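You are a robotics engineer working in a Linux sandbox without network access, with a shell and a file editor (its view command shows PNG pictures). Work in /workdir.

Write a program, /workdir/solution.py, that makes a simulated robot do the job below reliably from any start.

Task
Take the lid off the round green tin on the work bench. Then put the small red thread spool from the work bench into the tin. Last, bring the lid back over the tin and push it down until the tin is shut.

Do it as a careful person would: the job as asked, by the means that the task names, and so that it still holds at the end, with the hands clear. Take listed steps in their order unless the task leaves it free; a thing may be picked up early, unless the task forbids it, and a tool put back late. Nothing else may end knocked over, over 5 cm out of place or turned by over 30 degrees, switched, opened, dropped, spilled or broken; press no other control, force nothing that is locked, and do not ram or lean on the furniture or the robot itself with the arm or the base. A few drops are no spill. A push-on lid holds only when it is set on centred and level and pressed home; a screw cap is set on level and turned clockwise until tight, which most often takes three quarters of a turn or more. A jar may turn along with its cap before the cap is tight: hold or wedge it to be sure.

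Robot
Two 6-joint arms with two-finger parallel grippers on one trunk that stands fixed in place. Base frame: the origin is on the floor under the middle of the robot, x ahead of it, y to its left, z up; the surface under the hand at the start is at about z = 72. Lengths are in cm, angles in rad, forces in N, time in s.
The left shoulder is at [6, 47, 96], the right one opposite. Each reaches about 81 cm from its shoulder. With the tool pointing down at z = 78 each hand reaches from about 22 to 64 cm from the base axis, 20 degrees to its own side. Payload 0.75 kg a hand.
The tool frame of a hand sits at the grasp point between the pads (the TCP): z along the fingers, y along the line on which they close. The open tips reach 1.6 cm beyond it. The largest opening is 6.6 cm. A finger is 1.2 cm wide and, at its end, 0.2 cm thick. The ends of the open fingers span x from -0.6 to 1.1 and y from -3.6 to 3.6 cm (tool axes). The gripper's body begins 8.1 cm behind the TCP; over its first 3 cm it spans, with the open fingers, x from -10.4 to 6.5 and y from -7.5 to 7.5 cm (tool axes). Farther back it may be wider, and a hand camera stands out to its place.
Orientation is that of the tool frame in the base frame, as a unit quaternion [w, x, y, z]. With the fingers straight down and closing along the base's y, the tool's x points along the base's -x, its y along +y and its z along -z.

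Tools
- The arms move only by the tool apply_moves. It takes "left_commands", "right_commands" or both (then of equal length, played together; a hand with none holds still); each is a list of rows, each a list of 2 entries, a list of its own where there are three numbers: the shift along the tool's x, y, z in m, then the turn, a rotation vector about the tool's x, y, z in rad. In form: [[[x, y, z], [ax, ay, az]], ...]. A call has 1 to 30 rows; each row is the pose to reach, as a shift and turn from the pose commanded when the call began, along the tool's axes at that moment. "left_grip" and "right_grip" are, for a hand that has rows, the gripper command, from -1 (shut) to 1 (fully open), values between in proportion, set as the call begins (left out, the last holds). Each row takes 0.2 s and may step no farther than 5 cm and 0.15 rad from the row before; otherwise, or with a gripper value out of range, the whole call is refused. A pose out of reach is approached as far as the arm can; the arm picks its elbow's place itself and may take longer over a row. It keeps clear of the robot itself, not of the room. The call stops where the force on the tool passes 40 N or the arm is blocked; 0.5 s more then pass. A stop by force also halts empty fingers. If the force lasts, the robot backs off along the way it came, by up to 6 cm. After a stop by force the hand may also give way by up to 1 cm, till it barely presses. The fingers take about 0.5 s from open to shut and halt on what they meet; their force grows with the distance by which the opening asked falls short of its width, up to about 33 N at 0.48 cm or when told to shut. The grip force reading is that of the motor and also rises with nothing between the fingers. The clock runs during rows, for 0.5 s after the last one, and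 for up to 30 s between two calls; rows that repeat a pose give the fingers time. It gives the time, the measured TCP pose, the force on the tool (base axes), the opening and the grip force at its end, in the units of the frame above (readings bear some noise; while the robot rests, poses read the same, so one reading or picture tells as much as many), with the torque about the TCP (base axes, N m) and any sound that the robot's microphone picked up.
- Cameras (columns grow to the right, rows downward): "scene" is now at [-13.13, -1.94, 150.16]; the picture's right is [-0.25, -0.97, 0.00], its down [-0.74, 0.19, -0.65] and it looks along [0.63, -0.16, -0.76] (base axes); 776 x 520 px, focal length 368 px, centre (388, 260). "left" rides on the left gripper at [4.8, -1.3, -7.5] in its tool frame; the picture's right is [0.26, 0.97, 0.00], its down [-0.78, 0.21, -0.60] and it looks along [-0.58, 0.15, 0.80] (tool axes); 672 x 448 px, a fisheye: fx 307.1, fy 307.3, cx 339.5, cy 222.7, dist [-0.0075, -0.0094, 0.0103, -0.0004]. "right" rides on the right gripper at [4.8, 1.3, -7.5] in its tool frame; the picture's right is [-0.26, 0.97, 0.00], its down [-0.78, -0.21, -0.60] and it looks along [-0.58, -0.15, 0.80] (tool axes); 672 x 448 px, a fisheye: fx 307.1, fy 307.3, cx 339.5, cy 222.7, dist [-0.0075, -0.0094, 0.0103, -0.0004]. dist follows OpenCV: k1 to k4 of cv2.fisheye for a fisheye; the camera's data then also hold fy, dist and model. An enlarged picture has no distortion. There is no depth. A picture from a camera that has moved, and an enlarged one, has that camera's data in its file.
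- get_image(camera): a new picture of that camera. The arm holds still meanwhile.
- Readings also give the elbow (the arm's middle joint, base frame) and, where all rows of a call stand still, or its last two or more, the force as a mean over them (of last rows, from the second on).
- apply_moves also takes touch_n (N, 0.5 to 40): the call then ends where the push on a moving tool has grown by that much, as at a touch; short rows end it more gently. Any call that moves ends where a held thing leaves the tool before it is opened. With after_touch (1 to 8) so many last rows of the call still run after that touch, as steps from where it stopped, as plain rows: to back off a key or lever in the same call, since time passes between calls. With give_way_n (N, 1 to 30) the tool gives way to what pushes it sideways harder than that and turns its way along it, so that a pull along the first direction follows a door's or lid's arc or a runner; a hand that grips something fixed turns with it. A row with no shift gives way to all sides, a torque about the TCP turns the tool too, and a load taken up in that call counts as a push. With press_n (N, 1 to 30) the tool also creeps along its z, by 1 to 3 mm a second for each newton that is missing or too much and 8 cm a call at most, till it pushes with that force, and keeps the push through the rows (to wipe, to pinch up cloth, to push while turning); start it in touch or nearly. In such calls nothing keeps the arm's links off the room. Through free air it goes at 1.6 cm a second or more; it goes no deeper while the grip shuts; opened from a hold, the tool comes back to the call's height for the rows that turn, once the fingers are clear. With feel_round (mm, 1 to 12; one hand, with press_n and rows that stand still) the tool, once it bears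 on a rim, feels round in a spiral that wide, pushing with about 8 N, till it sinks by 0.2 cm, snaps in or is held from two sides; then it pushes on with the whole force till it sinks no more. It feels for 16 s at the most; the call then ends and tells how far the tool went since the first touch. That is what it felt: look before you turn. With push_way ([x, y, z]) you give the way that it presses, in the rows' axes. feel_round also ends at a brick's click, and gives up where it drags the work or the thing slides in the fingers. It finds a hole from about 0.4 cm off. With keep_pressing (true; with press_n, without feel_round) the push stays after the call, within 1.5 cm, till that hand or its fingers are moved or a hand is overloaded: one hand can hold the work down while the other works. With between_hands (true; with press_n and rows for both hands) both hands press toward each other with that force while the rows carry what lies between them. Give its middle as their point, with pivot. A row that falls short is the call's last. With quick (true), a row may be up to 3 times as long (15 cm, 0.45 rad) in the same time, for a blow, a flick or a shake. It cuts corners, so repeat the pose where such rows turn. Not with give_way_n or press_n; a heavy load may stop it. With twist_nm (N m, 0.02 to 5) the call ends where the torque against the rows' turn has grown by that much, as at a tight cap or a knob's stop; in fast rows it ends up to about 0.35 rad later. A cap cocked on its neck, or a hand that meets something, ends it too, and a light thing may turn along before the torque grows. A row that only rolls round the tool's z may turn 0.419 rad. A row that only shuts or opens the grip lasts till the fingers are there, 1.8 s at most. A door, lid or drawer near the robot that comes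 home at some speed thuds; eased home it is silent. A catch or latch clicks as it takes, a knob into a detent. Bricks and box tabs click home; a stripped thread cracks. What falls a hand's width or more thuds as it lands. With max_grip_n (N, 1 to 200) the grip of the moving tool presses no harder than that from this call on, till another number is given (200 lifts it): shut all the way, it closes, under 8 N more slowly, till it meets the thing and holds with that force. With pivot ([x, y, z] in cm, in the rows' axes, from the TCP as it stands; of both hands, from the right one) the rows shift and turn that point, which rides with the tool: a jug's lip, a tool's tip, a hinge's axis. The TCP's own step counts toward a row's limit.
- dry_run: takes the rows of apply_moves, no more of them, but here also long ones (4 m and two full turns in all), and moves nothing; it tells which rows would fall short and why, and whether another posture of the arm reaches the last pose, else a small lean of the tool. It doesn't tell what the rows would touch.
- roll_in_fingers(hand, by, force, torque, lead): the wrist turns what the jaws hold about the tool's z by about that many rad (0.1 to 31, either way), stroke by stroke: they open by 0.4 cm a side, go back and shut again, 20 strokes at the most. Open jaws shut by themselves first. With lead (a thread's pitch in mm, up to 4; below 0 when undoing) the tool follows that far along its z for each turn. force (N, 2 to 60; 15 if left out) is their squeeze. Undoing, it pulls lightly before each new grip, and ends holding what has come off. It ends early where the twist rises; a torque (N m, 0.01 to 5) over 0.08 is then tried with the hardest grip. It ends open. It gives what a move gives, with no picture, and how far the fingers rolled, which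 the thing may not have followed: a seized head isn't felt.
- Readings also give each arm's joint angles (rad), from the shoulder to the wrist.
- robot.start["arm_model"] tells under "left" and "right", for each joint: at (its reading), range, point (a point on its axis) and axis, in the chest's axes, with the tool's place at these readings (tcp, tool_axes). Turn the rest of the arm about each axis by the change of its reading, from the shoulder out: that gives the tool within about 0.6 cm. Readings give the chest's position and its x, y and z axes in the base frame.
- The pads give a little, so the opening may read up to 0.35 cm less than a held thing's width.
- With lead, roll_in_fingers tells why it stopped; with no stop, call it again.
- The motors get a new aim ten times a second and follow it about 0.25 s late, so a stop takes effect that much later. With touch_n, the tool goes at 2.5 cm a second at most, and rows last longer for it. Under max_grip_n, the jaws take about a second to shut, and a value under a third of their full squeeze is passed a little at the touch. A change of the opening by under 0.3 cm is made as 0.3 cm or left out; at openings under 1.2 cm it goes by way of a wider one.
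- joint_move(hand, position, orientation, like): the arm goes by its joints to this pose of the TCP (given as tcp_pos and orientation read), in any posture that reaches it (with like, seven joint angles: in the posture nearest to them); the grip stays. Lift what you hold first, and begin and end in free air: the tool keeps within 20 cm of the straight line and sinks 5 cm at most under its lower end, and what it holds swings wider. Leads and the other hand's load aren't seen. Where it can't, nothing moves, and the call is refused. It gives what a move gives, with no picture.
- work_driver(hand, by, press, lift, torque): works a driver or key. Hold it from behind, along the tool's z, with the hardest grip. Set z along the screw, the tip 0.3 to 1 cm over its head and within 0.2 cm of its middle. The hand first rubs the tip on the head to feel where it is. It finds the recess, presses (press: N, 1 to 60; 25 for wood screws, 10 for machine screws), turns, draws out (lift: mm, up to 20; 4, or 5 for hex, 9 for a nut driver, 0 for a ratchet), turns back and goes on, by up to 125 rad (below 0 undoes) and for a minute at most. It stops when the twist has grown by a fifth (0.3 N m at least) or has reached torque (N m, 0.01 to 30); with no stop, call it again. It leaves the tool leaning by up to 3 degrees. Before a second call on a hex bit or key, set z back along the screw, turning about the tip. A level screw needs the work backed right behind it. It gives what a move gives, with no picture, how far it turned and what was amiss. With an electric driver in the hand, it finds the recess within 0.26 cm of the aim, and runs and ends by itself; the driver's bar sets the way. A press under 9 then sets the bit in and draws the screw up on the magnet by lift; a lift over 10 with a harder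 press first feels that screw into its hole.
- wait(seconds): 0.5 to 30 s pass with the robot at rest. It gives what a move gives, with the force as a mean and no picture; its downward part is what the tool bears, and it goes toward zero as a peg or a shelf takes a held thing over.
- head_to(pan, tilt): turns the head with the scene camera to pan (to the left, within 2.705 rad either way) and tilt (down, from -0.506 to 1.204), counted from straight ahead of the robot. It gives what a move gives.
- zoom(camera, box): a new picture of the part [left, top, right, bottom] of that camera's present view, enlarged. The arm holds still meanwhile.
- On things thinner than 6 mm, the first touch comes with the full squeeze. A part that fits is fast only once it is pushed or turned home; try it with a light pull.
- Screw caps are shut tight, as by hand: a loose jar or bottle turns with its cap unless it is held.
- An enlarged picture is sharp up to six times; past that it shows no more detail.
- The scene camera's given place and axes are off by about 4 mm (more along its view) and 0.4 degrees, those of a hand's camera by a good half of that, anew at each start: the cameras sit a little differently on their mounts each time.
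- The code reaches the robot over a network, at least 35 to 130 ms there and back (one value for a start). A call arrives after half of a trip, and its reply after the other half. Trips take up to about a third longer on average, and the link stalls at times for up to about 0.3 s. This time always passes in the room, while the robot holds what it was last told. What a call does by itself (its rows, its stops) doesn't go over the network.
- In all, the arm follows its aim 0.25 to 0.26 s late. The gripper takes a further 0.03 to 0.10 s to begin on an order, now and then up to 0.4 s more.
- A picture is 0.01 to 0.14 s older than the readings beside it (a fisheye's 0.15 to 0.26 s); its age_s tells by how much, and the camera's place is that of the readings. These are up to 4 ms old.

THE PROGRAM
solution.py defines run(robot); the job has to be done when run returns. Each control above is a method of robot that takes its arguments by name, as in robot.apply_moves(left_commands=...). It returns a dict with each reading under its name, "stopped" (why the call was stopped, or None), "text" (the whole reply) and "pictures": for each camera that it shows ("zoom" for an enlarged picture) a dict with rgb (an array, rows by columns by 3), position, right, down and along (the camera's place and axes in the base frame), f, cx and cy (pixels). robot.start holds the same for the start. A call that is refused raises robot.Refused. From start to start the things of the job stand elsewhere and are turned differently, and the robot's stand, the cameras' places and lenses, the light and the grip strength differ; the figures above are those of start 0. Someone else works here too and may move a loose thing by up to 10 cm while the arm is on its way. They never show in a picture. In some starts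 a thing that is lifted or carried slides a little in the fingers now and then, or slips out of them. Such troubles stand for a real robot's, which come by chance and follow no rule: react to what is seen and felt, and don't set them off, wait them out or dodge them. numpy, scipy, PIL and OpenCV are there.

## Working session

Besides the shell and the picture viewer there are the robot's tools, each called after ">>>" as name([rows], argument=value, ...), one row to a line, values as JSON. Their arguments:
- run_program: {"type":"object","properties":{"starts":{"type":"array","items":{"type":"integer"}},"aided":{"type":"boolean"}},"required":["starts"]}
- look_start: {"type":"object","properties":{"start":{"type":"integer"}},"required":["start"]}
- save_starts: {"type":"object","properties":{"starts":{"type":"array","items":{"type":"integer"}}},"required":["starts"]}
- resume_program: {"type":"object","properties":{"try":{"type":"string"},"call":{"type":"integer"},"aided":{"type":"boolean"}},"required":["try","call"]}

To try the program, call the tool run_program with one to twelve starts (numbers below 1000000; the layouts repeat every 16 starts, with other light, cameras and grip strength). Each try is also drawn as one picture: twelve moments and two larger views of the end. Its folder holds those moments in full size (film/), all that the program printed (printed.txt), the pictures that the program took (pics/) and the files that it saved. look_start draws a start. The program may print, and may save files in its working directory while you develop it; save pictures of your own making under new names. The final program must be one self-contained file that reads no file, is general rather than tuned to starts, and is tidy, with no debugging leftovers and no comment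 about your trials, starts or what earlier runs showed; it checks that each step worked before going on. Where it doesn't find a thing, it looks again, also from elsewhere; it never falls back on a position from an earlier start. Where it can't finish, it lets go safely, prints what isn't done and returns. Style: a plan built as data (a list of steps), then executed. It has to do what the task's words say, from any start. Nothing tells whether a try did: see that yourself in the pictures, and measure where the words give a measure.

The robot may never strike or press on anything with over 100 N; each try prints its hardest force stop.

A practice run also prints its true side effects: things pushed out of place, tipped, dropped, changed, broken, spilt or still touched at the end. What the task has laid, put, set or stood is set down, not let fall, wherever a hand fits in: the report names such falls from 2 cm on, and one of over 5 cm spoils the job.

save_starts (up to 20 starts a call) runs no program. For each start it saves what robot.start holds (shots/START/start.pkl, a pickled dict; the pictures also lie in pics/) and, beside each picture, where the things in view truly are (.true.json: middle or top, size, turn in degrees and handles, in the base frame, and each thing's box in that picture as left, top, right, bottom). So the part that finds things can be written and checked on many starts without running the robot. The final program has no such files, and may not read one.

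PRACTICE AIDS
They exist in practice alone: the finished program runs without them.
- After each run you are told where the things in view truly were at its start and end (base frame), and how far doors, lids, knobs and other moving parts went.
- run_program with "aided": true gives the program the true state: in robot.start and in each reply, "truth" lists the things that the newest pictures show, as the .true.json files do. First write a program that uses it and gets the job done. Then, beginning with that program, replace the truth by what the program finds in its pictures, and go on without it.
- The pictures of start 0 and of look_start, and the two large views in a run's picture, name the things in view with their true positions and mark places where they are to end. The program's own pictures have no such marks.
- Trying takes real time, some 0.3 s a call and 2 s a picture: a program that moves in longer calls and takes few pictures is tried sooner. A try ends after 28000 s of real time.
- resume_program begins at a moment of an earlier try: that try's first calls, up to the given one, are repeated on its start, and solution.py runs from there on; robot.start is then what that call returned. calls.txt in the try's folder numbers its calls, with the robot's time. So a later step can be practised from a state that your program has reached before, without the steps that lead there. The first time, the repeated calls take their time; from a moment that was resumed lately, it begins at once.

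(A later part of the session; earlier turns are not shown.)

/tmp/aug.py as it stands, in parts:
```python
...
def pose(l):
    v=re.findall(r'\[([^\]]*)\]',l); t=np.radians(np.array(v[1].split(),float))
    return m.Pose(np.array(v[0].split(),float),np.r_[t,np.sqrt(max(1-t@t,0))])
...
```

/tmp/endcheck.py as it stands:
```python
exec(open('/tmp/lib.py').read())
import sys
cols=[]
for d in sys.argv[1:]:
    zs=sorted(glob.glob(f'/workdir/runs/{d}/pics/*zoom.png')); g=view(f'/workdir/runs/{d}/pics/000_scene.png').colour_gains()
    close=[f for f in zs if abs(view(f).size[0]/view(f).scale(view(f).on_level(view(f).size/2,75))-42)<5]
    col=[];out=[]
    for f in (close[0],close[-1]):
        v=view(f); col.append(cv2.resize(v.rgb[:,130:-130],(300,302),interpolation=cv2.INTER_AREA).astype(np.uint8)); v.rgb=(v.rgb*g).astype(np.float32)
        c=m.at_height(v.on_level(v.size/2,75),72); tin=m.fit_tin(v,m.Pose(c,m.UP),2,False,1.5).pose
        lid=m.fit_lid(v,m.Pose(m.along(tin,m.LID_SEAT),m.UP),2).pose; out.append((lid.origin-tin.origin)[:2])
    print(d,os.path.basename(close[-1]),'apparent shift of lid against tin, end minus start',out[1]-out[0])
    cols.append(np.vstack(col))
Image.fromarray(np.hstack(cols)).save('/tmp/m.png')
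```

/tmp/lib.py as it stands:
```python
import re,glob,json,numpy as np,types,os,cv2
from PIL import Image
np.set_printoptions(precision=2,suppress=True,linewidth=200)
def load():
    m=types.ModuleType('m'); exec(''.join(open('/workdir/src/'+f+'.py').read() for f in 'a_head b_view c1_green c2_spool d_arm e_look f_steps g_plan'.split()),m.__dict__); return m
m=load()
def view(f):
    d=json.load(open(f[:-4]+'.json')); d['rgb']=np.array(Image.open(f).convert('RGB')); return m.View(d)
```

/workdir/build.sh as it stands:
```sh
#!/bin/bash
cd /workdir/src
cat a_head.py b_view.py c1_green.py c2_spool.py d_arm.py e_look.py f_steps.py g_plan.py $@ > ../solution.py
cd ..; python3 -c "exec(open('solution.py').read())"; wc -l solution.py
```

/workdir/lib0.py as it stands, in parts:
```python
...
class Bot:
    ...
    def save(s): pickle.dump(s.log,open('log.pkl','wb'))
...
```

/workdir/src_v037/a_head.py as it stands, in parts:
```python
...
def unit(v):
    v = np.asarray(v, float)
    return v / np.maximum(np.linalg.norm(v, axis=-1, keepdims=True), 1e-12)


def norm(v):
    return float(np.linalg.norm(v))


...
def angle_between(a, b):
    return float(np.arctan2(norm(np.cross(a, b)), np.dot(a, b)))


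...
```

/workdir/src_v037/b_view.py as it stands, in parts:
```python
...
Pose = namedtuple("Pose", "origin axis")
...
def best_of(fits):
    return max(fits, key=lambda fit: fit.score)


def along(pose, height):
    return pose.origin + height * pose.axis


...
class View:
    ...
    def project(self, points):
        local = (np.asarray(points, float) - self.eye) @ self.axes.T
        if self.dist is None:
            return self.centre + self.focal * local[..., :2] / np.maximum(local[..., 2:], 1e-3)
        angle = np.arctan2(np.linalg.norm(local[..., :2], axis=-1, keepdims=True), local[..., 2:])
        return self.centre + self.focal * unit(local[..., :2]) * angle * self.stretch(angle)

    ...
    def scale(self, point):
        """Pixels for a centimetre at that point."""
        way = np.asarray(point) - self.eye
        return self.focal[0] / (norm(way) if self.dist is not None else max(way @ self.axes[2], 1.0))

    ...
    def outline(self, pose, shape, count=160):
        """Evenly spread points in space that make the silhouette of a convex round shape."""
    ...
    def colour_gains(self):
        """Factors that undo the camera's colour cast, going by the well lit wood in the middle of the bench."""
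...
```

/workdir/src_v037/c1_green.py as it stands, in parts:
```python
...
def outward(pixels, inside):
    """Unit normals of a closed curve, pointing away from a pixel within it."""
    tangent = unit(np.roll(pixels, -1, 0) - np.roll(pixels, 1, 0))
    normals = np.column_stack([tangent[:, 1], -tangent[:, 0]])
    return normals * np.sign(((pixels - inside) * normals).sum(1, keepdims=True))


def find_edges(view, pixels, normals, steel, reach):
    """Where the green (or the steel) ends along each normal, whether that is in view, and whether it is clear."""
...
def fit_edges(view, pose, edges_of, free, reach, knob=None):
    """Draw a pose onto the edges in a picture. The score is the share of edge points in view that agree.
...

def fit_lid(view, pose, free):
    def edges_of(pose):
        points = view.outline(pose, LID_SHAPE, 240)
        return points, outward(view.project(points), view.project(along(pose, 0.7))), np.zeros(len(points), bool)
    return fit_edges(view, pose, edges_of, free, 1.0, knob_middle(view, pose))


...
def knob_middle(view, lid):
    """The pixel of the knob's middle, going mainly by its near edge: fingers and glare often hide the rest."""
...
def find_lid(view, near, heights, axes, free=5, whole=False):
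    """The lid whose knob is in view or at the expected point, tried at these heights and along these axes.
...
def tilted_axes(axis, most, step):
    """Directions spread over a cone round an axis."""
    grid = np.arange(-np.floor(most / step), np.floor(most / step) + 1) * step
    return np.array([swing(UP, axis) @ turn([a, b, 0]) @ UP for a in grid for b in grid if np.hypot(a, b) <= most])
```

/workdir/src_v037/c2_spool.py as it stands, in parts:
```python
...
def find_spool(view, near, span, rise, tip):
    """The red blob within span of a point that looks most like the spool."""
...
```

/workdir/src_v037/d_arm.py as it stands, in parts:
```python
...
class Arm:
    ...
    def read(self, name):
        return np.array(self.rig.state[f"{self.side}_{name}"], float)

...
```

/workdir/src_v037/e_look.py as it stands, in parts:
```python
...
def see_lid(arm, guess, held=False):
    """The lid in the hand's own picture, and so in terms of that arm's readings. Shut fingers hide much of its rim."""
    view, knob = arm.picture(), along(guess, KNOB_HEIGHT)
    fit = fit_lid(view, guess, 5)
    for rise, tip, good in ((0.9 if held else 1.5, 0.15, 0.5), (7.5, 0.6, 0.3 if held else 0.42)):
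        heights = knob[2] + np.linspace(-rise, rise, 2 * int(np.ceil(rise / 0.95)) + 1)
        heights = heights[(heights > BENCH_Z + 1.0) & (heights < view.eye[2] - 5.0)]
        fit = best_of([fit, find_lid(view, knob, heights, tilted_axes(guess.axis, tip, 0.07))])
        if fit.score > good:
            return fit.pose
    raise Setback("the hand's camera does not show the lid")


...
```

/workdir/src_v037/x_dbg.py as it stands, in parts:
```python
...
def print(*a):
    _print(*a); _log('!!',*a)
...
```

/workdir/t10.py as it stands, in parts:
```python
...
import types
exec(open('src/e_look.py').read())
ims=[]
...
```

View /tmp/m.png

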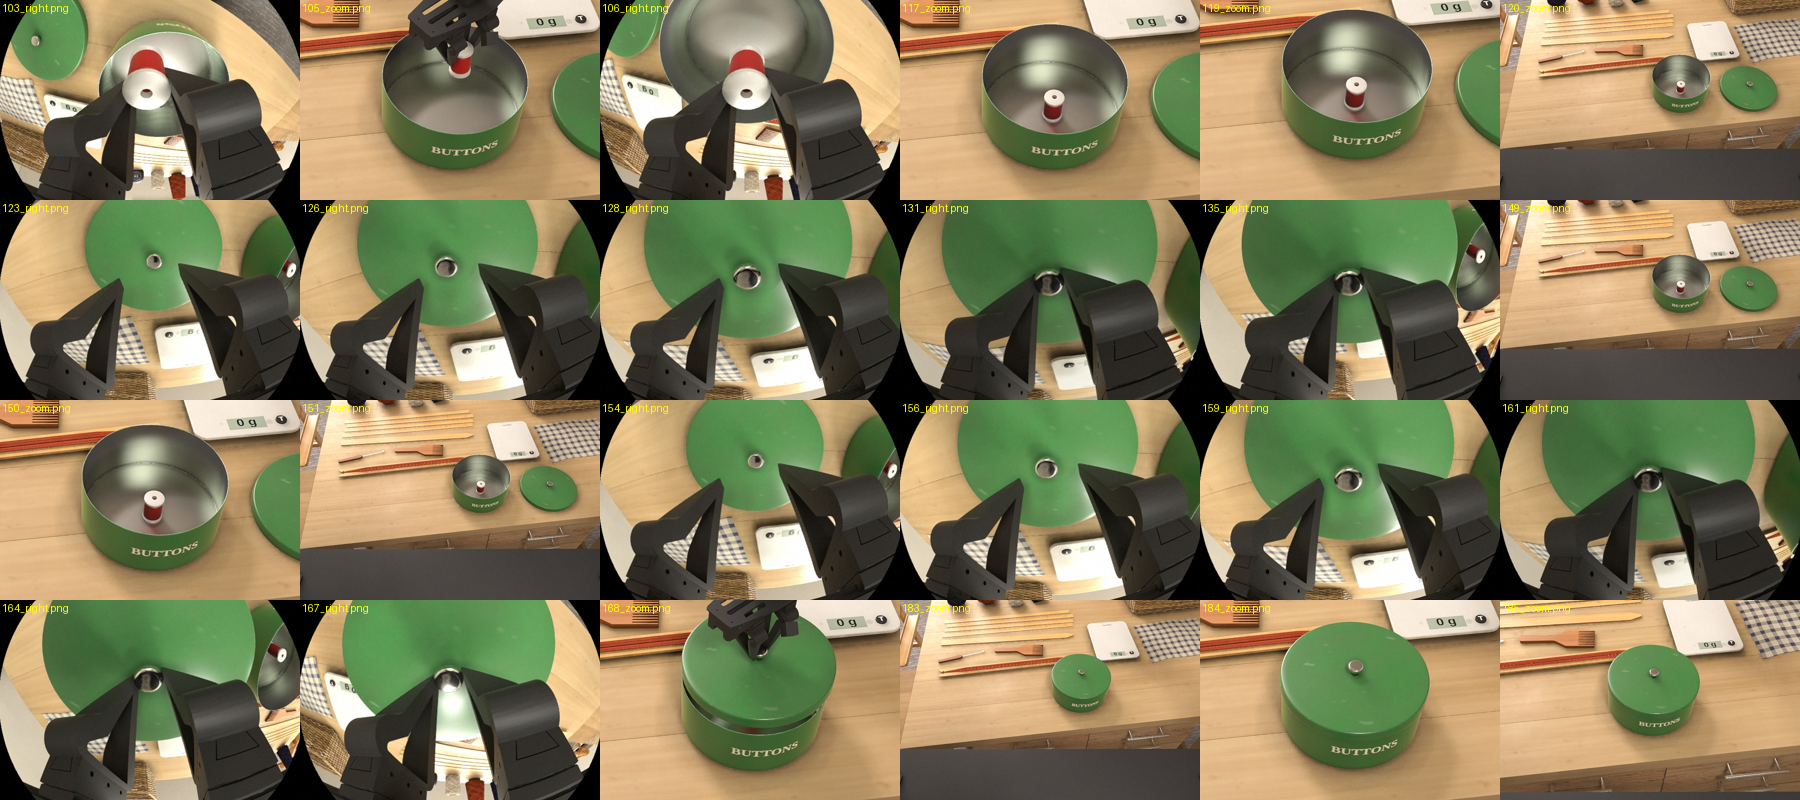

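```bash
cd /workdir/runs; cat > /tmp/t2.py <<'E'
exec(open('/tmp/lib.py').read())
d='039_start24593/pics/'
g=view(d+'000_right.png').colour_gains(); print(g)
def V(n):
    v=view(d+n+'_right.png'); v.rgb=(v.rgb*g).astype(np.float32); return v
v=V('128'); f=m.find_lid(v,np.array([46,-34,75.2]),[74.3,75.2,76.1],m.tilted_axes(m.UP,.15,.07)); print(f)
v0=V('131'); f0=m.fit_lid(v0,f.pose,5); print(f0)
ims=[]
for n in ('131','135','161','164'):
    v=V(n); R=v.axes.T@v0.axes
    guess=m.Pose(v.eye+R@(f0.pose.origin-v0.eye),R@f0.pose.axis)
    fit=m.fit_lid(v,guess,5); print(n,guess,fit)
    pts=v.outline(fit.pose,m.LID_SHAPE,240); px=v.project(pts); nr=m.outward(px,v.project(m.along(fit.pose,.7)))
    e,iv,cl=m.find_edges(v,px,nr,np.zeros(240,bool),2.5); miss=((px-e)*nr).sum(1); print(iv.sum(),cl.sum(),(cl&(abs(miss)<1)).sum())
    im=np.clip(v.rgb,0,255).astype(np.uint8).copy()
    for p,a,b,c in zip(px,iv,cl,abs(miss)<1): cv2.circle(im,tuple(p.round().astype(int).tolist()),2,(0,0,255) if b and c else (255,0,255) if b else (255,0,0) if a else (200,200,200),-1)
    ims.append(im[:340,60:])
Image.fromarray(np.vstack([np.hstack(ims[:2]),np.hstack(ims[2:])])).save('/tmp/m.png')
import collections
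S=collections.defaultdict(list)
for f in sorted(glob.glob('03[1-6]*/dbg.txt')):
    best=0;k=0;st=''
    for l in open(f):
        if l.startswith(('== ','-- ')) and '->' not in l: st=l.split()[1]
        if l.startswith('  * find_lid hand'): best=max(best,float(l.split()[3]))
        elif 'knob in hand' in l: S[st].append(best); best=0
        else: best=0
for k,x in S.items(): print(k,len(x),np.percentile(x,[0,3,10,50]))
E
python3 /tmp/t2.py
```

```text
[1.01 1.   0.97]
Fit(pose=Pose(origin=array([ 47.37, -35.01,  71.61]), axis=array([-0.01, -0.01,  1.  ])), score=0.9724770642201835)
Fit(pose=Pose(origin=array([ 47.29, -34.94,  71.82]), axis=array([-0.02, -0.02,  1.  ])), score=0.979381443298969)
131 Pose(origin=array([ 47.29, -34.94,  71.82]), axis=array([-0.02, -0.02,  1.  ])) Fit(pose=Pose(origin=array([ 47.3 , -34.95,  71.82]), axis=array([-0.02, -0.02,  1.  ])), score=0.9489795918367347)
98 96 93
135 Pose(origin=array([ 46.91, -35.16,  82.94]), axis=array([-0.01, -0.02,  1.  ])) Fit(pose=Pose(origin=array([ 46.68, -35.08,  83.24]), axis=array([ 0.01, -0.05,  1.  ])), score=0.26881720430107525)
93 70 23
161 Pose(origin=array([ 47.5 , -34.91,  72.07]), axis=array([-0.03, -0.02,  1.  ])) Fit(pose=Pose(origin=array([ 47.4 , -34.99,  71.8 ]), axis=array([-0.01, -0.01,  1.  ])), score=0.9791666666666666)
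96 96 95
164 Pose(origin=array([ 46.98, -35.29,  83.04]), axis=array([-0.02, -0.01,  1.  ])) Fit(pose=Pose(origin=array([ 46.89, -35.37,  82.77]), axis=array([-0.01, -0.  ,  1.  ])), score=0.7052631578947368)
95 69 67
grip_lid 100 [0.72 0.76 0.79 0.89]
lift_lid 48 [0.77 0.77 0.78 0.86]
lay_lid_aside 48 [0.49 0.54 0.62 0.71]
set_lid_on_tin 48 [0.49 0.56 0.62 0.7 ]
hang_lid_over_tin 51 [0.66 0.74 0.79 0.89]
ease_lid_on 1 [0.92 0.92 0.92 0.92]
```

View /tmp/m.png

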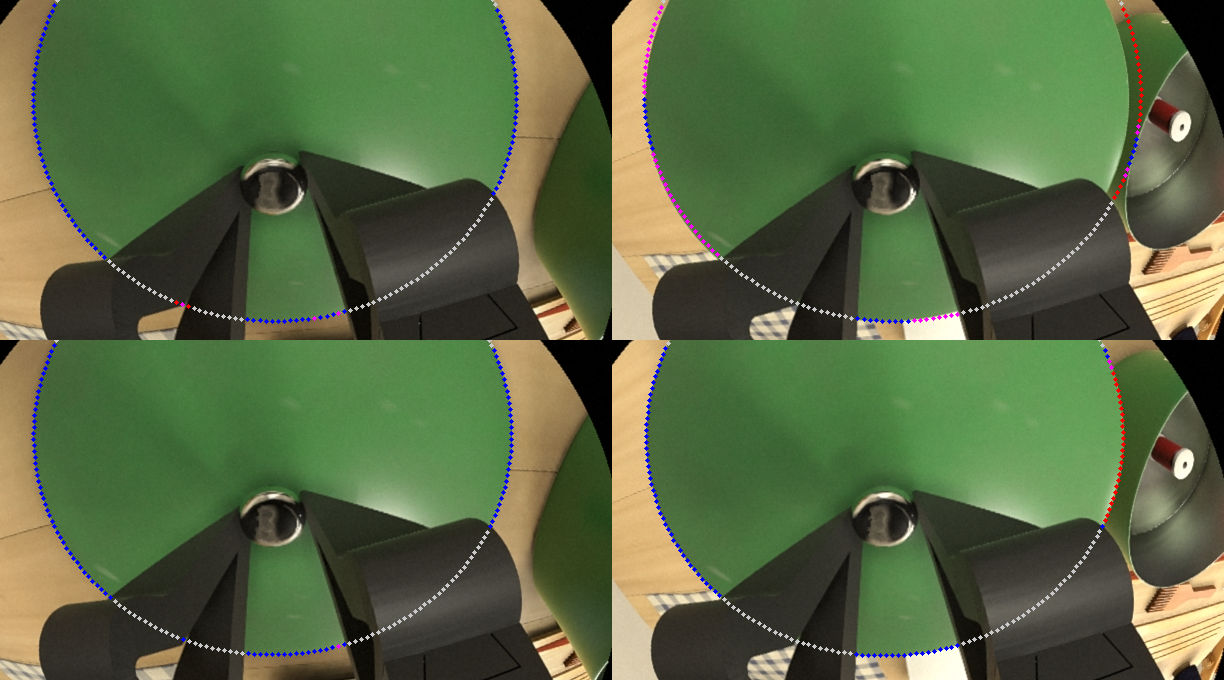

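```bash
cd /workdir && python3 - <<'E'
p='src/c1_green.py'; s=open(p).read()
s=s.replace("def fit_lid(view, pose, free):","def fit_lid(view, pose, free, reach=1.0):")
s=s.replace("fit_edges(view, pose, edges_of, free, 1.0, knob_middle(view, pose))","fit_edges(view, pose, edges_of, free, reach, knob_middle(view, pose))")
open(p,'w').write(s)
p='src/e_look.py'; s=open(p).read()
s=s.replace("    fit = fit_lid(view, guess, 5)\n","    fit = best_of([fit_lid(view, guess, 5, reach) for reach in (1.0, 0.3)])\n")
open(p,'w').write(s)
E
cd runs; cat > /tmp/t3.py <<'E'
exec(open('/tmp/lib.py').read())
from multiprocessing import Pool
cv2.setNumThreads(1)
def pose(l):
    v=re.findall(r'\[([^\]]*)\]',l); t=np.radians(np.array(v[1].split(),float))
    return m.Pose(np.array(v[0].split(),float),np.r_[t,np.sqrt(max(1-t@t,0))])
def test(d,f0,f1,p0):
    cam=f1.split('_')[-1][:-4]; g=view(f'{d}/pics/000_{cam}.png').colour_gains()
    v0,v=view(f0),view(f1); v.rgb=(v.rgb*g).astype(np.float32)
    R=v.axes.T@v0.axes; guess=m.Pose(v.eye+R@(p0.origin-v0.eye),R@p0.axis); k=m.along(guess,3.15)
    old=m.best_of([m.fit_lid(v,guess,5),m.find_lid(v,k,k[2]+np.array([-.9,0,.9]),m.tilted_axes(guess.axis,.15,.07))])
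    new=m.best_of([old,m.fit_lid(v,guess,5,0.3)])
    return [old.score,new.score]+[x for f in (old,new) for x in (m.norm(f.pose.origin-guess.origin),np.degrees(m.angle_between(f.pose.axis,guess.axis)))]
def do(d):
    L=open(d+'/dbg.txt').read().split('\n')
    fs=sorted(f for f in glob.glob(d+'/pics/*.png') if f.endswith(('left.png','right.png')) and '/000_' not in f)
    groups=[];prev=False
    for l in L:
        h=' hand ' in l and l.startswith('  *')
        if h and not prev: groups.append([[],False])
        if h: groups[-1][0].append(l)
        if 'knob in hand' in l: groups[-1][1]=True
        prev=h
    out=[]
    for i in range(1,min(len(groups),len(fs))):
        if groups[i][1] and groups[i-1][1] and all(os.path.exists(f[:-4]+'.json') for f in fs[i-1:i+1]):
            cam=fs[i].split('_')[-1][:-4]; v=view(fs[i-1]); v.rgb=(v.rgb*view(f'{d}/pics/000_{cam}.png').colour_gains()).astype(np.float32)
            f=m.fit_lid(v,pose(max(groups[i-1][0],key=lambda l:float(l.split()[3]))),5)
            if f.score>0.5: out.append(test(d,fs[i-1],fs[i],f.pose))
    return out
d='039_start24593'; print(np.array(test(d,d+'/pics/131_right.png',d+'/pics/135_right.png',m.Pose(np.array([47.29,-34.94,71.82]),m.unit([-.02,-.02,1])))))
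with Pool(2) as p: X=np.array(sum(p.map(do,sorted(glob.glob('03[1356]_*'))),[]))
print(len(X)); print(np.percentile(X,[0,2,10,50,90,98,100],axis=0))
E
export OMP_NUM_THREADS=1 OPENBLAS_NUM_THREADS=1; time python3 /tmp/t3.py
```

```text
[0.26 0.69 0.39 2.07 0.03 0.37]
195
[[0.49 0.49 0.   0.01 0.   0.01]
 [0.59 0.6  0.01 0.02 0.01 0.02]
 [0.65 0.65 0.01 0.06 0.01 0.06]
 [0.79 0.79 0.03 0.2  0.03 0.2 ]
 [0.93 0.93 0.06 0.6  0.06 0.6 ]
 [0.96 0.97 0.52 4.42 0.52 4.42]
 [0.99 0.99 0.68 8.01 0.68 8.01]]
real	0m38.017s
user	1m13.671s
sys	0m0.373s
```

```bash
cd /workdir && ./build.sh && awk 'length>120' solution.py; cp solution.py sol_v041.py; rm -rf src_v041; cp -r src src_v041; diff sol_v037.py solution.py
```

```text
1367 solution.py
270c270
< def fit_lid(view, pose, free):
---
> def fit_lid(view, pose, free, reach=1.0):
274c274
<     return fit_edges(view, pose, edges_of, free, 1.0, knob_middle(view, pose))
---
>     return fit_edges(view, pose, edges_of, free, reach, knob_middle(view, pose))
829c829
<     fit = fit_lid(view, guess, 5)
---
>     fit = best_of([fit_lid(view, guess, 5, reach) for reach in (1.0, 0.3)])
```

>>> run_program(starts=[40001,41010,42019,43028,44037,45046,46055,47064,48073,49082,50091,51100])

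```text
start 40001: the program ran to its end; ended at 155 s after 123 calls; force stops 0; side effects: none; picture: runs/041_start40001/film.png
truly, at the start (base frame, cm): biscuit tin middle [46.4, -10.2, 76.2], turned -83.0 degrees; thread spool middle [46.2, 10.1, 74.1], turned 159.0 degrees; lid middle [46.4, -10.2, 80.8], turned -83.0 degrees; long wound shuttle middle [58.0, 14.4, 72.7], turned -82.0 degrees; kitchen scale tare button middle [63.5, -31.8, 73.9], slid to -0.0 (shut 0.0, open 0.2); weaving comb middle [66.4, 12.7, 72.5], turned -90.0 degrees; kitchen scale middle [71.4, -25.3, 72.9], turned -83.0 degrees
truly, at the end (base frame, cm): biscuit tin middle [46.3, -10.3, 76.2], turned -83.0 degrees; thread spool middle [45.9, -10.4, 74.5], turned 143.0 degrees; lid middle [46.3, -10.3, 80.8], turned -82.0 degrees
truly, parts that move: kitchen scale tare button slides from 0 (shut) to 2 (open) mm: -0 at the start, -0 to -0 on the way, -0 at the end; top left pedestal drawer slides from 0 (shut) to 425 (open) mm: 0 at the start, 0 to 0 on the way, 0 at the end; top right pedestal drawer slides from 0 (shut) to 425 (open) mm: 0 at the start, 0 to 0 on the way, 0 at the end; second right pedestal drawer slides from 0 (shut) to 425 (open) mm: 0 at the start, 0 to 0 on the way, 0 at the end; second left pedestal drawer slides from 0 (shut) to 425 (open) mm: 0 at the start, 0 to 0 on the way, 0 at the end
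Done: the spool is in the tin and the tin is shut.

start 41010: the program ran to its end; ended at 115 s after 97 calls; force stops 0; side effects: none; picture: runs/041_start41010/film.png
truly, at the start (base frame, cm): biscuit tin middle [39.5, -7.7, 76.2], turned -94.0 degrees; thread spool middle [27.9, 10.6, 74.1], turned -32.0 degrees; lid middle [39.5, -7.7, 80.8], turned -94.0 degrees; long wound shuttle middle [55.5, 14.4, 72.7], turned -92.0 degrees; weaving comb middle [63.4, 11.1, 72.5], turned -101.0 degrees; kitchen scale tare button middle [52.3, -32.0, 73.9], slid to -0.0 (shut 0.0, open 0.2)
truly, at the end (base frame, cm): biscuit tin middle [39.5, -7.4, 76.2], turned -94.0 degrees; thread spool middle [39.5, -8.0, 74.5], turned -55.0 degrees; kitchen scale tare button middle [52.3, -32.0, 73.9], slid to -0.0 (shut 0.0, open 0.2); lid middle [39.5, -7.4, 80.8], turned -93.0 degrees
truly, parts that move: kitchen scale tare button slides from 0 (shut) to 2 (open) mm: -0 at the start, -0 to -0 on the way, -0 at the end; top left pedestal drawer slides from 0 (shut) to 425 (open) mm: 0 at the start, 0 to 0 on the way, 0 at the end
Done: the spool is in the tin and the tin is shut.

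start 42019: the program ran to its end; ended at 116 s after 96 calls; force stops 0; side effects: none; picture: runs/041_start42019/film.png
truly, at the start (base frame, cm): biscuit tin middle [43.5, -0.8, 76.2], turned -84.0 degrees; thread spool middle [45.8, 16.1, 74.1], turned 55.0 degrees; lid middle [43.5, -0.8, 80.8], turned -84.0 degrees; kitchen scale tare button middle [60.4, -22.6, 73.9], slid to -0.0 (shut 0.0, open 0.2); long wound shuttle middle [55.3, 23.6, 72.7], turned -82.0 degrees
truly, at the end (base frame, cm): biscuit tin middle [43.4, -1.0, 76.2], turned -83.0 degrees; thread spool middle [42.6, -0.1, 74.5], turned 41.0 degrees; long wound shuttle middle [55.3, 23.6, 72.7], turned -82.0 degrees
truly, parts that move: kitchen scale tare button slides from 0 (shut) to 2 (open) mm: -0 at the start, -0 to -0 on the way, -0 at the end; top left pedestal drawer slides from 0 (shut) to 425 (open) mm: 0 at the start, 0 to 0 on the way, 0 at the end; second left pedestal drawer slides from 0 (shut) to 425 (open) mm: 0 at the start, 0 to 0 on the way, 0 at the end; top right pedestal drawer slides from 0 (shut) to 425 (open) mm: 0 at the start, 0 to 0 on the way, 0 at the end; second right pedestal drawer slides from 0 (shut) to 425 (open) mm: 0 at the start, 0 to 0 on the way, 0 at the end
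Done: the spool is in the tin and the tin is shut.

start 43028: the program ran to its end; ended at 133 s after 111 calls; force stops 0; side effects: none; picture: runs/041_start43028/film.png
truly, at the start (base frame, cm): biscuit tin middle [40.8, -3.4, 76.2], turned -85.0 degrees; thread spool middle [38.0, 33.0, 74.1], turned 18.0 degrees; lid middle [40.8, -3.4, 80.8], turned -85.0 degrees; kitchen scale tare button middle [57.1, -25.7, 73.9], slid to -0.0 (shut 0.0, open 0.2); kitchen scale middle [65.2, -19.5, 72.9], turned -85.0 degrees; long wound shuttle middle [53.4, 20.7, 72.7], turned -84.0 degrees
truly, at the end (base frame, cm): biscuit tin middle [40.8, -3.6, 76.2], turned -85.0 degrees; thread spool middle [40.4, -2.7, 74.5], turned -15.0 degrees; kitchen scale tare button middle [57.1, -25.7, 73.9], slid to -0.0 (shut 0.0, open 0.2); long wound shuttle middle [53.4, 20.7, 72.7], turned -84.0 degrees; threading hook middle [59.3, 41.1, 72.4], turned -73.0 degrees; lid middle [40.8, -3.6, 80.8], turned -84.0 degrees
truly, parts that move: kitchen scale tare button slides from 0 (shut) to 2 (open) mm: -0 at the start, -0 to -0 on the way, -0 at the end; top left pedestal drawer slides from 0 (shut) to 425 (open) mm: 0 at the start, 0 to 0 on the way, 0 at the end; top right pedestal drawer slides from 0 (shut) to 425 (open) mm: 0 at the start, 0 to 0 on the way, 0 at the end; second right pedestal drawer slides from 0 (shut) to 425 (open) mm: 0 at the start, 0 to 0 on the way, 0 at the end
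Trying to put the spool into the tin: the spool has moved.
Done: the spool is in the tin and the tin is shut.

start 44037: the program ran to its end; ended at 125 s after 101 calls; force stops 0; side effects: none; picture: runs/041_start44037/film.png
truly, at the start (base frame, cm): biscuit tin middle [40.8, -3.9, 76.2], turned -87.0 degrees; thread spool middle [46.3, 19.4, 74.1], turned 44.0 degrees; lid middle [40.8, -3.9, 80.8], turned -87.0 degrees; long wound shuttle middle [53.9, 19.9, 72.7], turned -85.0 degrees; weaving comb middle [62.2, 17.7, 72.5], turned -94.0 degrees
truly, at the end (base frame, cm): biscuit tin middle [40.9, -3.7, 76.2], turned -87.0 degrees; thread spool middle [40.3, -3.3, 74.5], turned 24.0 degrees; kitchen scale tare button middle [56.5, -26.5, 73.9], slid to -0.0 (shut 0.0, open 0.2); lid middle [40.9, -3.7, 80.8], turned -85.0 degrees; threading hook middle [60.2, 40.2, 72.4], turned -75.0 degrees; long wound shuttle middle [53.9, 19.9, 72.7], turned -85.0 degrees
truly, parts that move: kitchen scale tare button slides from 0 (shut) to 2 (open) mm: -0 at the start, -0 to -0 on the way, -0 at the end; top left pedestal drawer slides from 0 (shut) to 425 (open) mm: 0 at the start, 0 to 0 on the way, 0 at the end; top right pedestal drawer slides from 0 (shut) to 425 (open) mm: 0 at the start, 0 to 0 on the way, 0 at the end; second right pedestal drawer slides from 0 (shut) to 425 (open) mm: 0 at the start, 0 to 0 on the way, 0 at the end
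Done: the spool is in the tin and the tin is shut.

start 45046: the program ran to its end; ended at 127 s after 98 calls; force stops 0; side effects: none; picture: runs/041_start45046/film.png
truly, at the start (base frame, cm): biscuit tin middle [39.5, -7.4, 76.2], turned -87.0 degrees; thread spool middle [35.7, 19.2, 74.1], turned 26.0 degrees; lid middle [39.5, -7.4, 80.8], turned -87.0 degrees; kitchen scale tare button middle [55.0, -30.2, 73.9], slid to -0.0 (shut 0.0, open 0.2); long wound shuttle middle [52.9, 16.3, 72.7], turned -86.0 degrees
truly, at the end (base frame, cm): biscuit tin middle [39.6, -7.4, 76.2], turned -87.0 degrees; thread spool middle [38.7, -6.4, 74.5], turned 9.0 degrees; lid middle [39.6, -7.4, 80.8], turned -86.0 degrees; kitchen scale tare button middle [55.0, -30.2, 73.9], slid to -0.0 (shut 0.0, open 0.2); threading hook middle [59.4, 36.5, 72.4], turned -75.0 degrees
truly, parts that move: kitchen scale tare button slides from 0 (shut) to 2 (open) mm: -0 at the start, -0 to -0 on the way, -0 at the end; top right pedestal drawer slides from 0 (shut) to 425 (open) mm: 0 at the start, 0 to 0 on the way, 0 at the end
Done: the spool is in the tin and the tin is shut.

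start 46055: the program ran to its end; ended at 196 s after 156 calls; force stops 0; side effects: none; picture: runs/041_start46055/film.png
truly, at the start (base frame, cm): biscuit tin middle [46.4, -7.1, 76.2], turned -91.0 degrees; thread spool middle [36.6, 19.6, 74.1], turned 5.0 degrees; lid middle [46.4, -7.1, 80.8], turned -91.0 degrees; long wound shuttle middle [61.4, 15.6, 72.7], turned -90.0 degrees
truly, at the end (base frame, cm): biscuit tin middle [46.3, -7.0, 76.2], turned -91.0 degrees; thread spool middle [46.2, -7.3, 74.5], turned 28.0 degrees; lid middle [46.3, -7.0, 80.8], turned -88.0 degrees; kitchen scale tare button middle [60.2, -30.9, 73.9], slid to -0.0 (shut 0.0, open 0.2)
truly, parts that move: kitchen scale tare button slides from 0 (shut) to 2 (open) mm: -0 at the start, -0 to -0 on the way, -0 at the end; top left pedestal drawer slides from 0 (shut) to 425 (open) mm: 0 at the start, 0 to 0 on the way, 0 at the end; second left pedestal drawer slides from 0 (shut) to 425 (open) mm: 0 at the start, 0 to 0 on the way, 0 at the end; top right pedestal drawer slides from 0 (shut) to 425 (open) mm: 0 at the start, 0 to 0 on the way, 0 at the end; second right pedestal drawer slides from 0 (shut) to 425 (open) mm: 0 at the start, 0 to 0 on the way, 0 at the end
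Trying to shut the tin: the lid slipped out of the fingers.
Trying to shut the tin: the lid slipped out of the fingers.
Done: the spool is in the tin and the tin is shut.

start 47064: the program ran to its end; ended at 172 s after 134 calls; force stops 0; side effects: none; picture: runs/041_start47064/film.png
truly, at the start (base frame, cm): biscuit tin middle [41.9, -11.7, 76.2], turned -92.0 degrees; thread spool middle [34.6, 12.2, 74.1], turned -22.0 degrees; lid middle [41.9, -11.7, 80.8], turned -92.0 degrees; long wound shuttle middle [57.3, 10.7, 72.7], turned -91.0 degrees; weaving comb middle [65.3, 7.6, 72.5], turned -99.0 degrees
truly, at the end (base frame, cm): biscuit tin middle [41.9, -11.7, 76.2], turned -92.0 degrees; thread spool middle [41.5, -12.2, 74.5], turned 29.0 degrees; lid middle [41.9, -11.7, 80.8], turned -91.0 degrees; kitchen scale tare button middle [55.3, -35.8, 73.9], slid to -0.0 (shut 0.0, open 0.2)
truly, parts that move: kitchen scale tare button slides from 0 (shut) to 2 (open) mm: -0 at the start, -0 to -0 on the way, -0 at the end; top left pedestal drawer slides from 0 (shut) to 425 (open) mm: 0 at the start, 0 to 0 on the way, 0 at the end; top right pedestal drawer slides from 0 (shut) to 425 (open) mm: 0 at the start, 0 to 0 on the way, 0 at the end; second left pedestal drawer slides from 0 (shut) to 425 (open) mm: 0 at the start, 0 to 0 on the way, 0 at the end
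Trying to put the spool into the tin: the hand's camera does not show the spool.
Done: the spool is in the tin and the tin is shut.

start 48073: the program ran to its end; ended at 142 s after 115 calls; force stops 0; side effects: none; picture: runs/041_start48073/film.png
truly, at the start (base frame, cm): biscuit tin middle [40.9, -0.8, 76.2], turned -87.0 degrees; thread spool middle [29.8, 16.4, 74.1], turned 155.0 degrees; lid middle [40.9, -0.8, 80.8], turned -87.0 degrees; kitchen scale tare button middle [56.4, -23.6, 73.9], slid to -0.0 (shut 0.0, open 0.2); kitchen scale middle [64.8, -17.7, 72.9], turned -87.0 degrees; long wound shuttle middle [54.3, 22.8, 72.7], turned -86.0 degrees
truly, at the end (base frame, cm): biscuit tin middle [40.7, -1.2, 76.2], turned -87.0 degrees; thread spool middle [39.5, -0.3, 74.5], turned 135.0 degrees; long wound shuttle middle [54.3, 22.8, 72.7], turned -86.0 degrees; kitchen scale tare button middle [56.4, -23.6, 73.9], slid to -0.0 (shut 0.0, open 0.2); threading hook middle [60.9, 43.1, 72.4], turned -75.0 degrees
truly, parts that move: kitchen scale tare button slides from 0 (shut) to 2 (open) mm: -0 at the start, -0 to -0 on the way, -0 at the end; top left pedestal drawer slides from 0 (shut) to 425 (open) mm: 0 at the start, 0 to 0 on the way, 0 at the end; top right pedestal drawer slides from 0 (shut) to 425 (open) mm: 0 at the start, 0 to 0 on the way, 0 at the end; second right pedestal drawer slides from 0 (shut) to 425 (open) mm: 0 at the start, 0 to 0 on the way, 0 at the end
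Trying to put the spool into the tin: the hand's camera does not show the spool.
Done: the spool is in the tin and the tin is shut.

start 49082: the program ran to its end; ended at 201 s after 154 calls; force stops 0; side effects: none; picture: runs/041_start49082/film.png
truly, at the start (base frame, cm): biscuit tin middle [45.5, -10.1, 76.2], turned -89.0 degrees; thread spool middle [35.8, 15.0, 74.1], turned -117.0 degrees; lid middle [45.5, -10.1, 80.8], turned -89.0 degrees; long wound shuttle middle [59.4, 13.2, 72.7], turned -87.0 degrees; weaving comb middle [67.6, 10.7, 72.5], turned -96.0 degrees; kitchen scale tare button middle [60.4, -33.3, 73.9], slid to -0.0 (shut 0.0, open 0.2)
truly, at the end (base frame, cm): biscuit tin middle [45.3, -10.1, 76.2], turned -89.0 degrees; thread spool middle [45.5, -10.4, 74.5], turned -129.0 degrees; lid middle [45.3, -10.1, 80.8], turned -88.0 degrees; kitchen scale tare button middle [60.4, -33.3, 73.9], slid to -0.0 (shut 0.0, open 0.2)
truly, parts that move: kitchen scale tare button slides from 0 (shut) to 2 (open) mm: -0 at the start, -0 to -0 on the way, -0 at the end; top left pedestal drawer slides from 0 (shut) to 425 (open) mm: 0 at the start, 0 to 0 on the way, 0 at the end; second left pedestal drawer slides from 0 (shut) to 425 (open) mm: 0 at the start, 0 to 0 on the way, 0 at the end; top right pedestal drawer slides from 0 (shut) to 425 (open) mm: 0 at the start, 0 to 0 on the way, 0 at the end; second right pedestal drawer slides from 0 (shut) to 425 (open) mm: 0 at the start, 0 to 0 on the way, 0 at the end
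Trying to put the spool into the tin: the spool has moved.
Done: the spool is in the tin and the tin is shut.

start 50091: the program ran to its end; ended at 121 s after 100 calls; force stops 0; side effects: none; picture: runs/041_start50091/film.png
truly, at the start (base frame, cm): biscuit tin middle [37.1, -1.8, 76.2], turned -90.0 degrees; thread spool middle [30.0, 12.1, 74.1], turned 120.0 degrees; lid middle [37.1, -1.8, 80.8], turned -90.0 degrees; kitchen scale tare button middle [51.6, -25.2, 73.9], slid to -0.0 (shut 0.0, open 0.2); long wound shuttle middle [51.4, 21.3, 72.7], turned -88.0 degrees; kitchen scale middle [60.2, -19.7, 72.9], turned -90.0 degrees; weaving comb middle [59.6, 18.6, 72.5], turned -97.0 degrees
truly, at the end (base frame, cm): biscuit tin middle [36.9, -1.9, 76.2], turned -90.0 degrees; thread spool middle [36.2, -1.4, 74.5], turned 118.0 degrees; kitchen scale tare button middle [51.6, -25.2, 73.9], slid to -0.0 (shut 0.0, open 0.2); long wound shuttle middle [51.4, 21.3, 72.7], turned -88.0 degrees; threading hook middle [58.8, 41.2, 72.4], turned -78.0 degrees; lid middle [36.9, -1.9, 80.8], turned -88.0 degrees
truly, parts that move: kitchen scale tare button slides from 0 (shut) to 2 (open) mm: -0 at the start, -0 to -0 on the way, -0 at the end
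Done: the spool is in the tin and the tin is shut.

start 51100: the program ran to its end; ended at 163 s after 132 calls; force stops 0; side effects: none; picture: runs/041_start51100/film.png
truly, at the start (base frame, cm): biscuit tin middle [41.6, -6.5, 76.2], turned -94.0 degrees; thread spool middle [44.8, 22.0, 74.1], turned -17.0 degrees; lid middle [41.6, -6.5, 80.8], turned -94.0 degrees; kitchen scale tare button middle [54.2, -31.1, 73.9], slid to -0.0 (shut 0.0, open 0.2)
truly, at the end (base frame, cm): biscuit tin middle [41.6, -6.6, 76.2], turned -94.0 degrees; thread spool middle [41.4, -6.8, 74.5], turned -51.0 degrees; kitchen scale tare button middle [54.2, -31.1, 73.9], slid to -0.0 (shut 0.0, open 0.2); lid middle [41.6, -6.6, 80.8], turned -94.0 degrees
truly, parts that move: kitchen scale tare button slides from 0 (shut) to 2 (open) mm: -0 at the start, -0 to -0 on the way, -0 at the end; top left pedestal drawer slides from 0 (shut) to 425 (open) mm: 0 at the start, 0 to 0 on the way, 0 at the end; second left pedestal drawer slides from 0 (shut) to 425 (open) mm: 0 at the start, 0 to 0 on the way, 0 at the end
Trying to put the spool into the tin: the spool has moved.
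Done: the spool is in the tin and the tin is shut.
```

```bash
cd /workdir/runs; python3 /tmp/endcheck.py 041_start42019 041_start48073; cat > /tmp/t4.py <<'E'
exec(open('/tmp/lib.py').read())
import sys
for d in sys.argv[1:]:
    g=view(d+'/pics/000_scene.png').colour_gains(); o=[];last=None
    for f in sorted(glob.glob(d+'/pics/*.png'))[14:40]:
        n=os.path.basename(f)[:-4]
        if not f.endswith('zoom.png'): o.append(n[4]); continue
        v=view(f); v.rgb=(v.rgb*g).astype(np.float32)
        if v.size[0]/v.scale(m.BENCH_MIDDLE)<80: continue
        r=m.find_spool(v,m.BENCH_MIDDLE,55.,.02,.01)
        if r.score>0.48 and (last is None or m.norm(last-r.pose.origin)>.3): o.append(str(r.pose.origin[:2].round(1))); last=r.pose.origin
    print(d,' '.join(o))
E
python3 /tmp/t4.py 038_start330 039_start200004 039_start456790 041_start47064 041_start48073
```

```text
041_start42019 114_zoom.png apparent shift of lid against tin, end minus start [0. 0.]
041_start48073 136_zoom.png apparent shift of lid against tin, end minus start [ 0. -0.]
038_start330 [36.3 14.6] r l l [32. 19.] l l l [34.9  0.3] r r r r
039_start200004 [37.9 33.1] r l l [33.1 37.2] l l l l l [40.9 -2.7] r r r
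039_start456790 [36.1 19.1] r l l [27.7 23.1] l l l l l [38.2 -4.6] r r r
041_start47064 [34.9 12.1] r l l l [32.9  1.7] r r [31.  -3.9] r r r r r
041_start48073 [29.5 16.6] r l l [37.  19.1] l l l l l [39.6 -0.1] r r r
```

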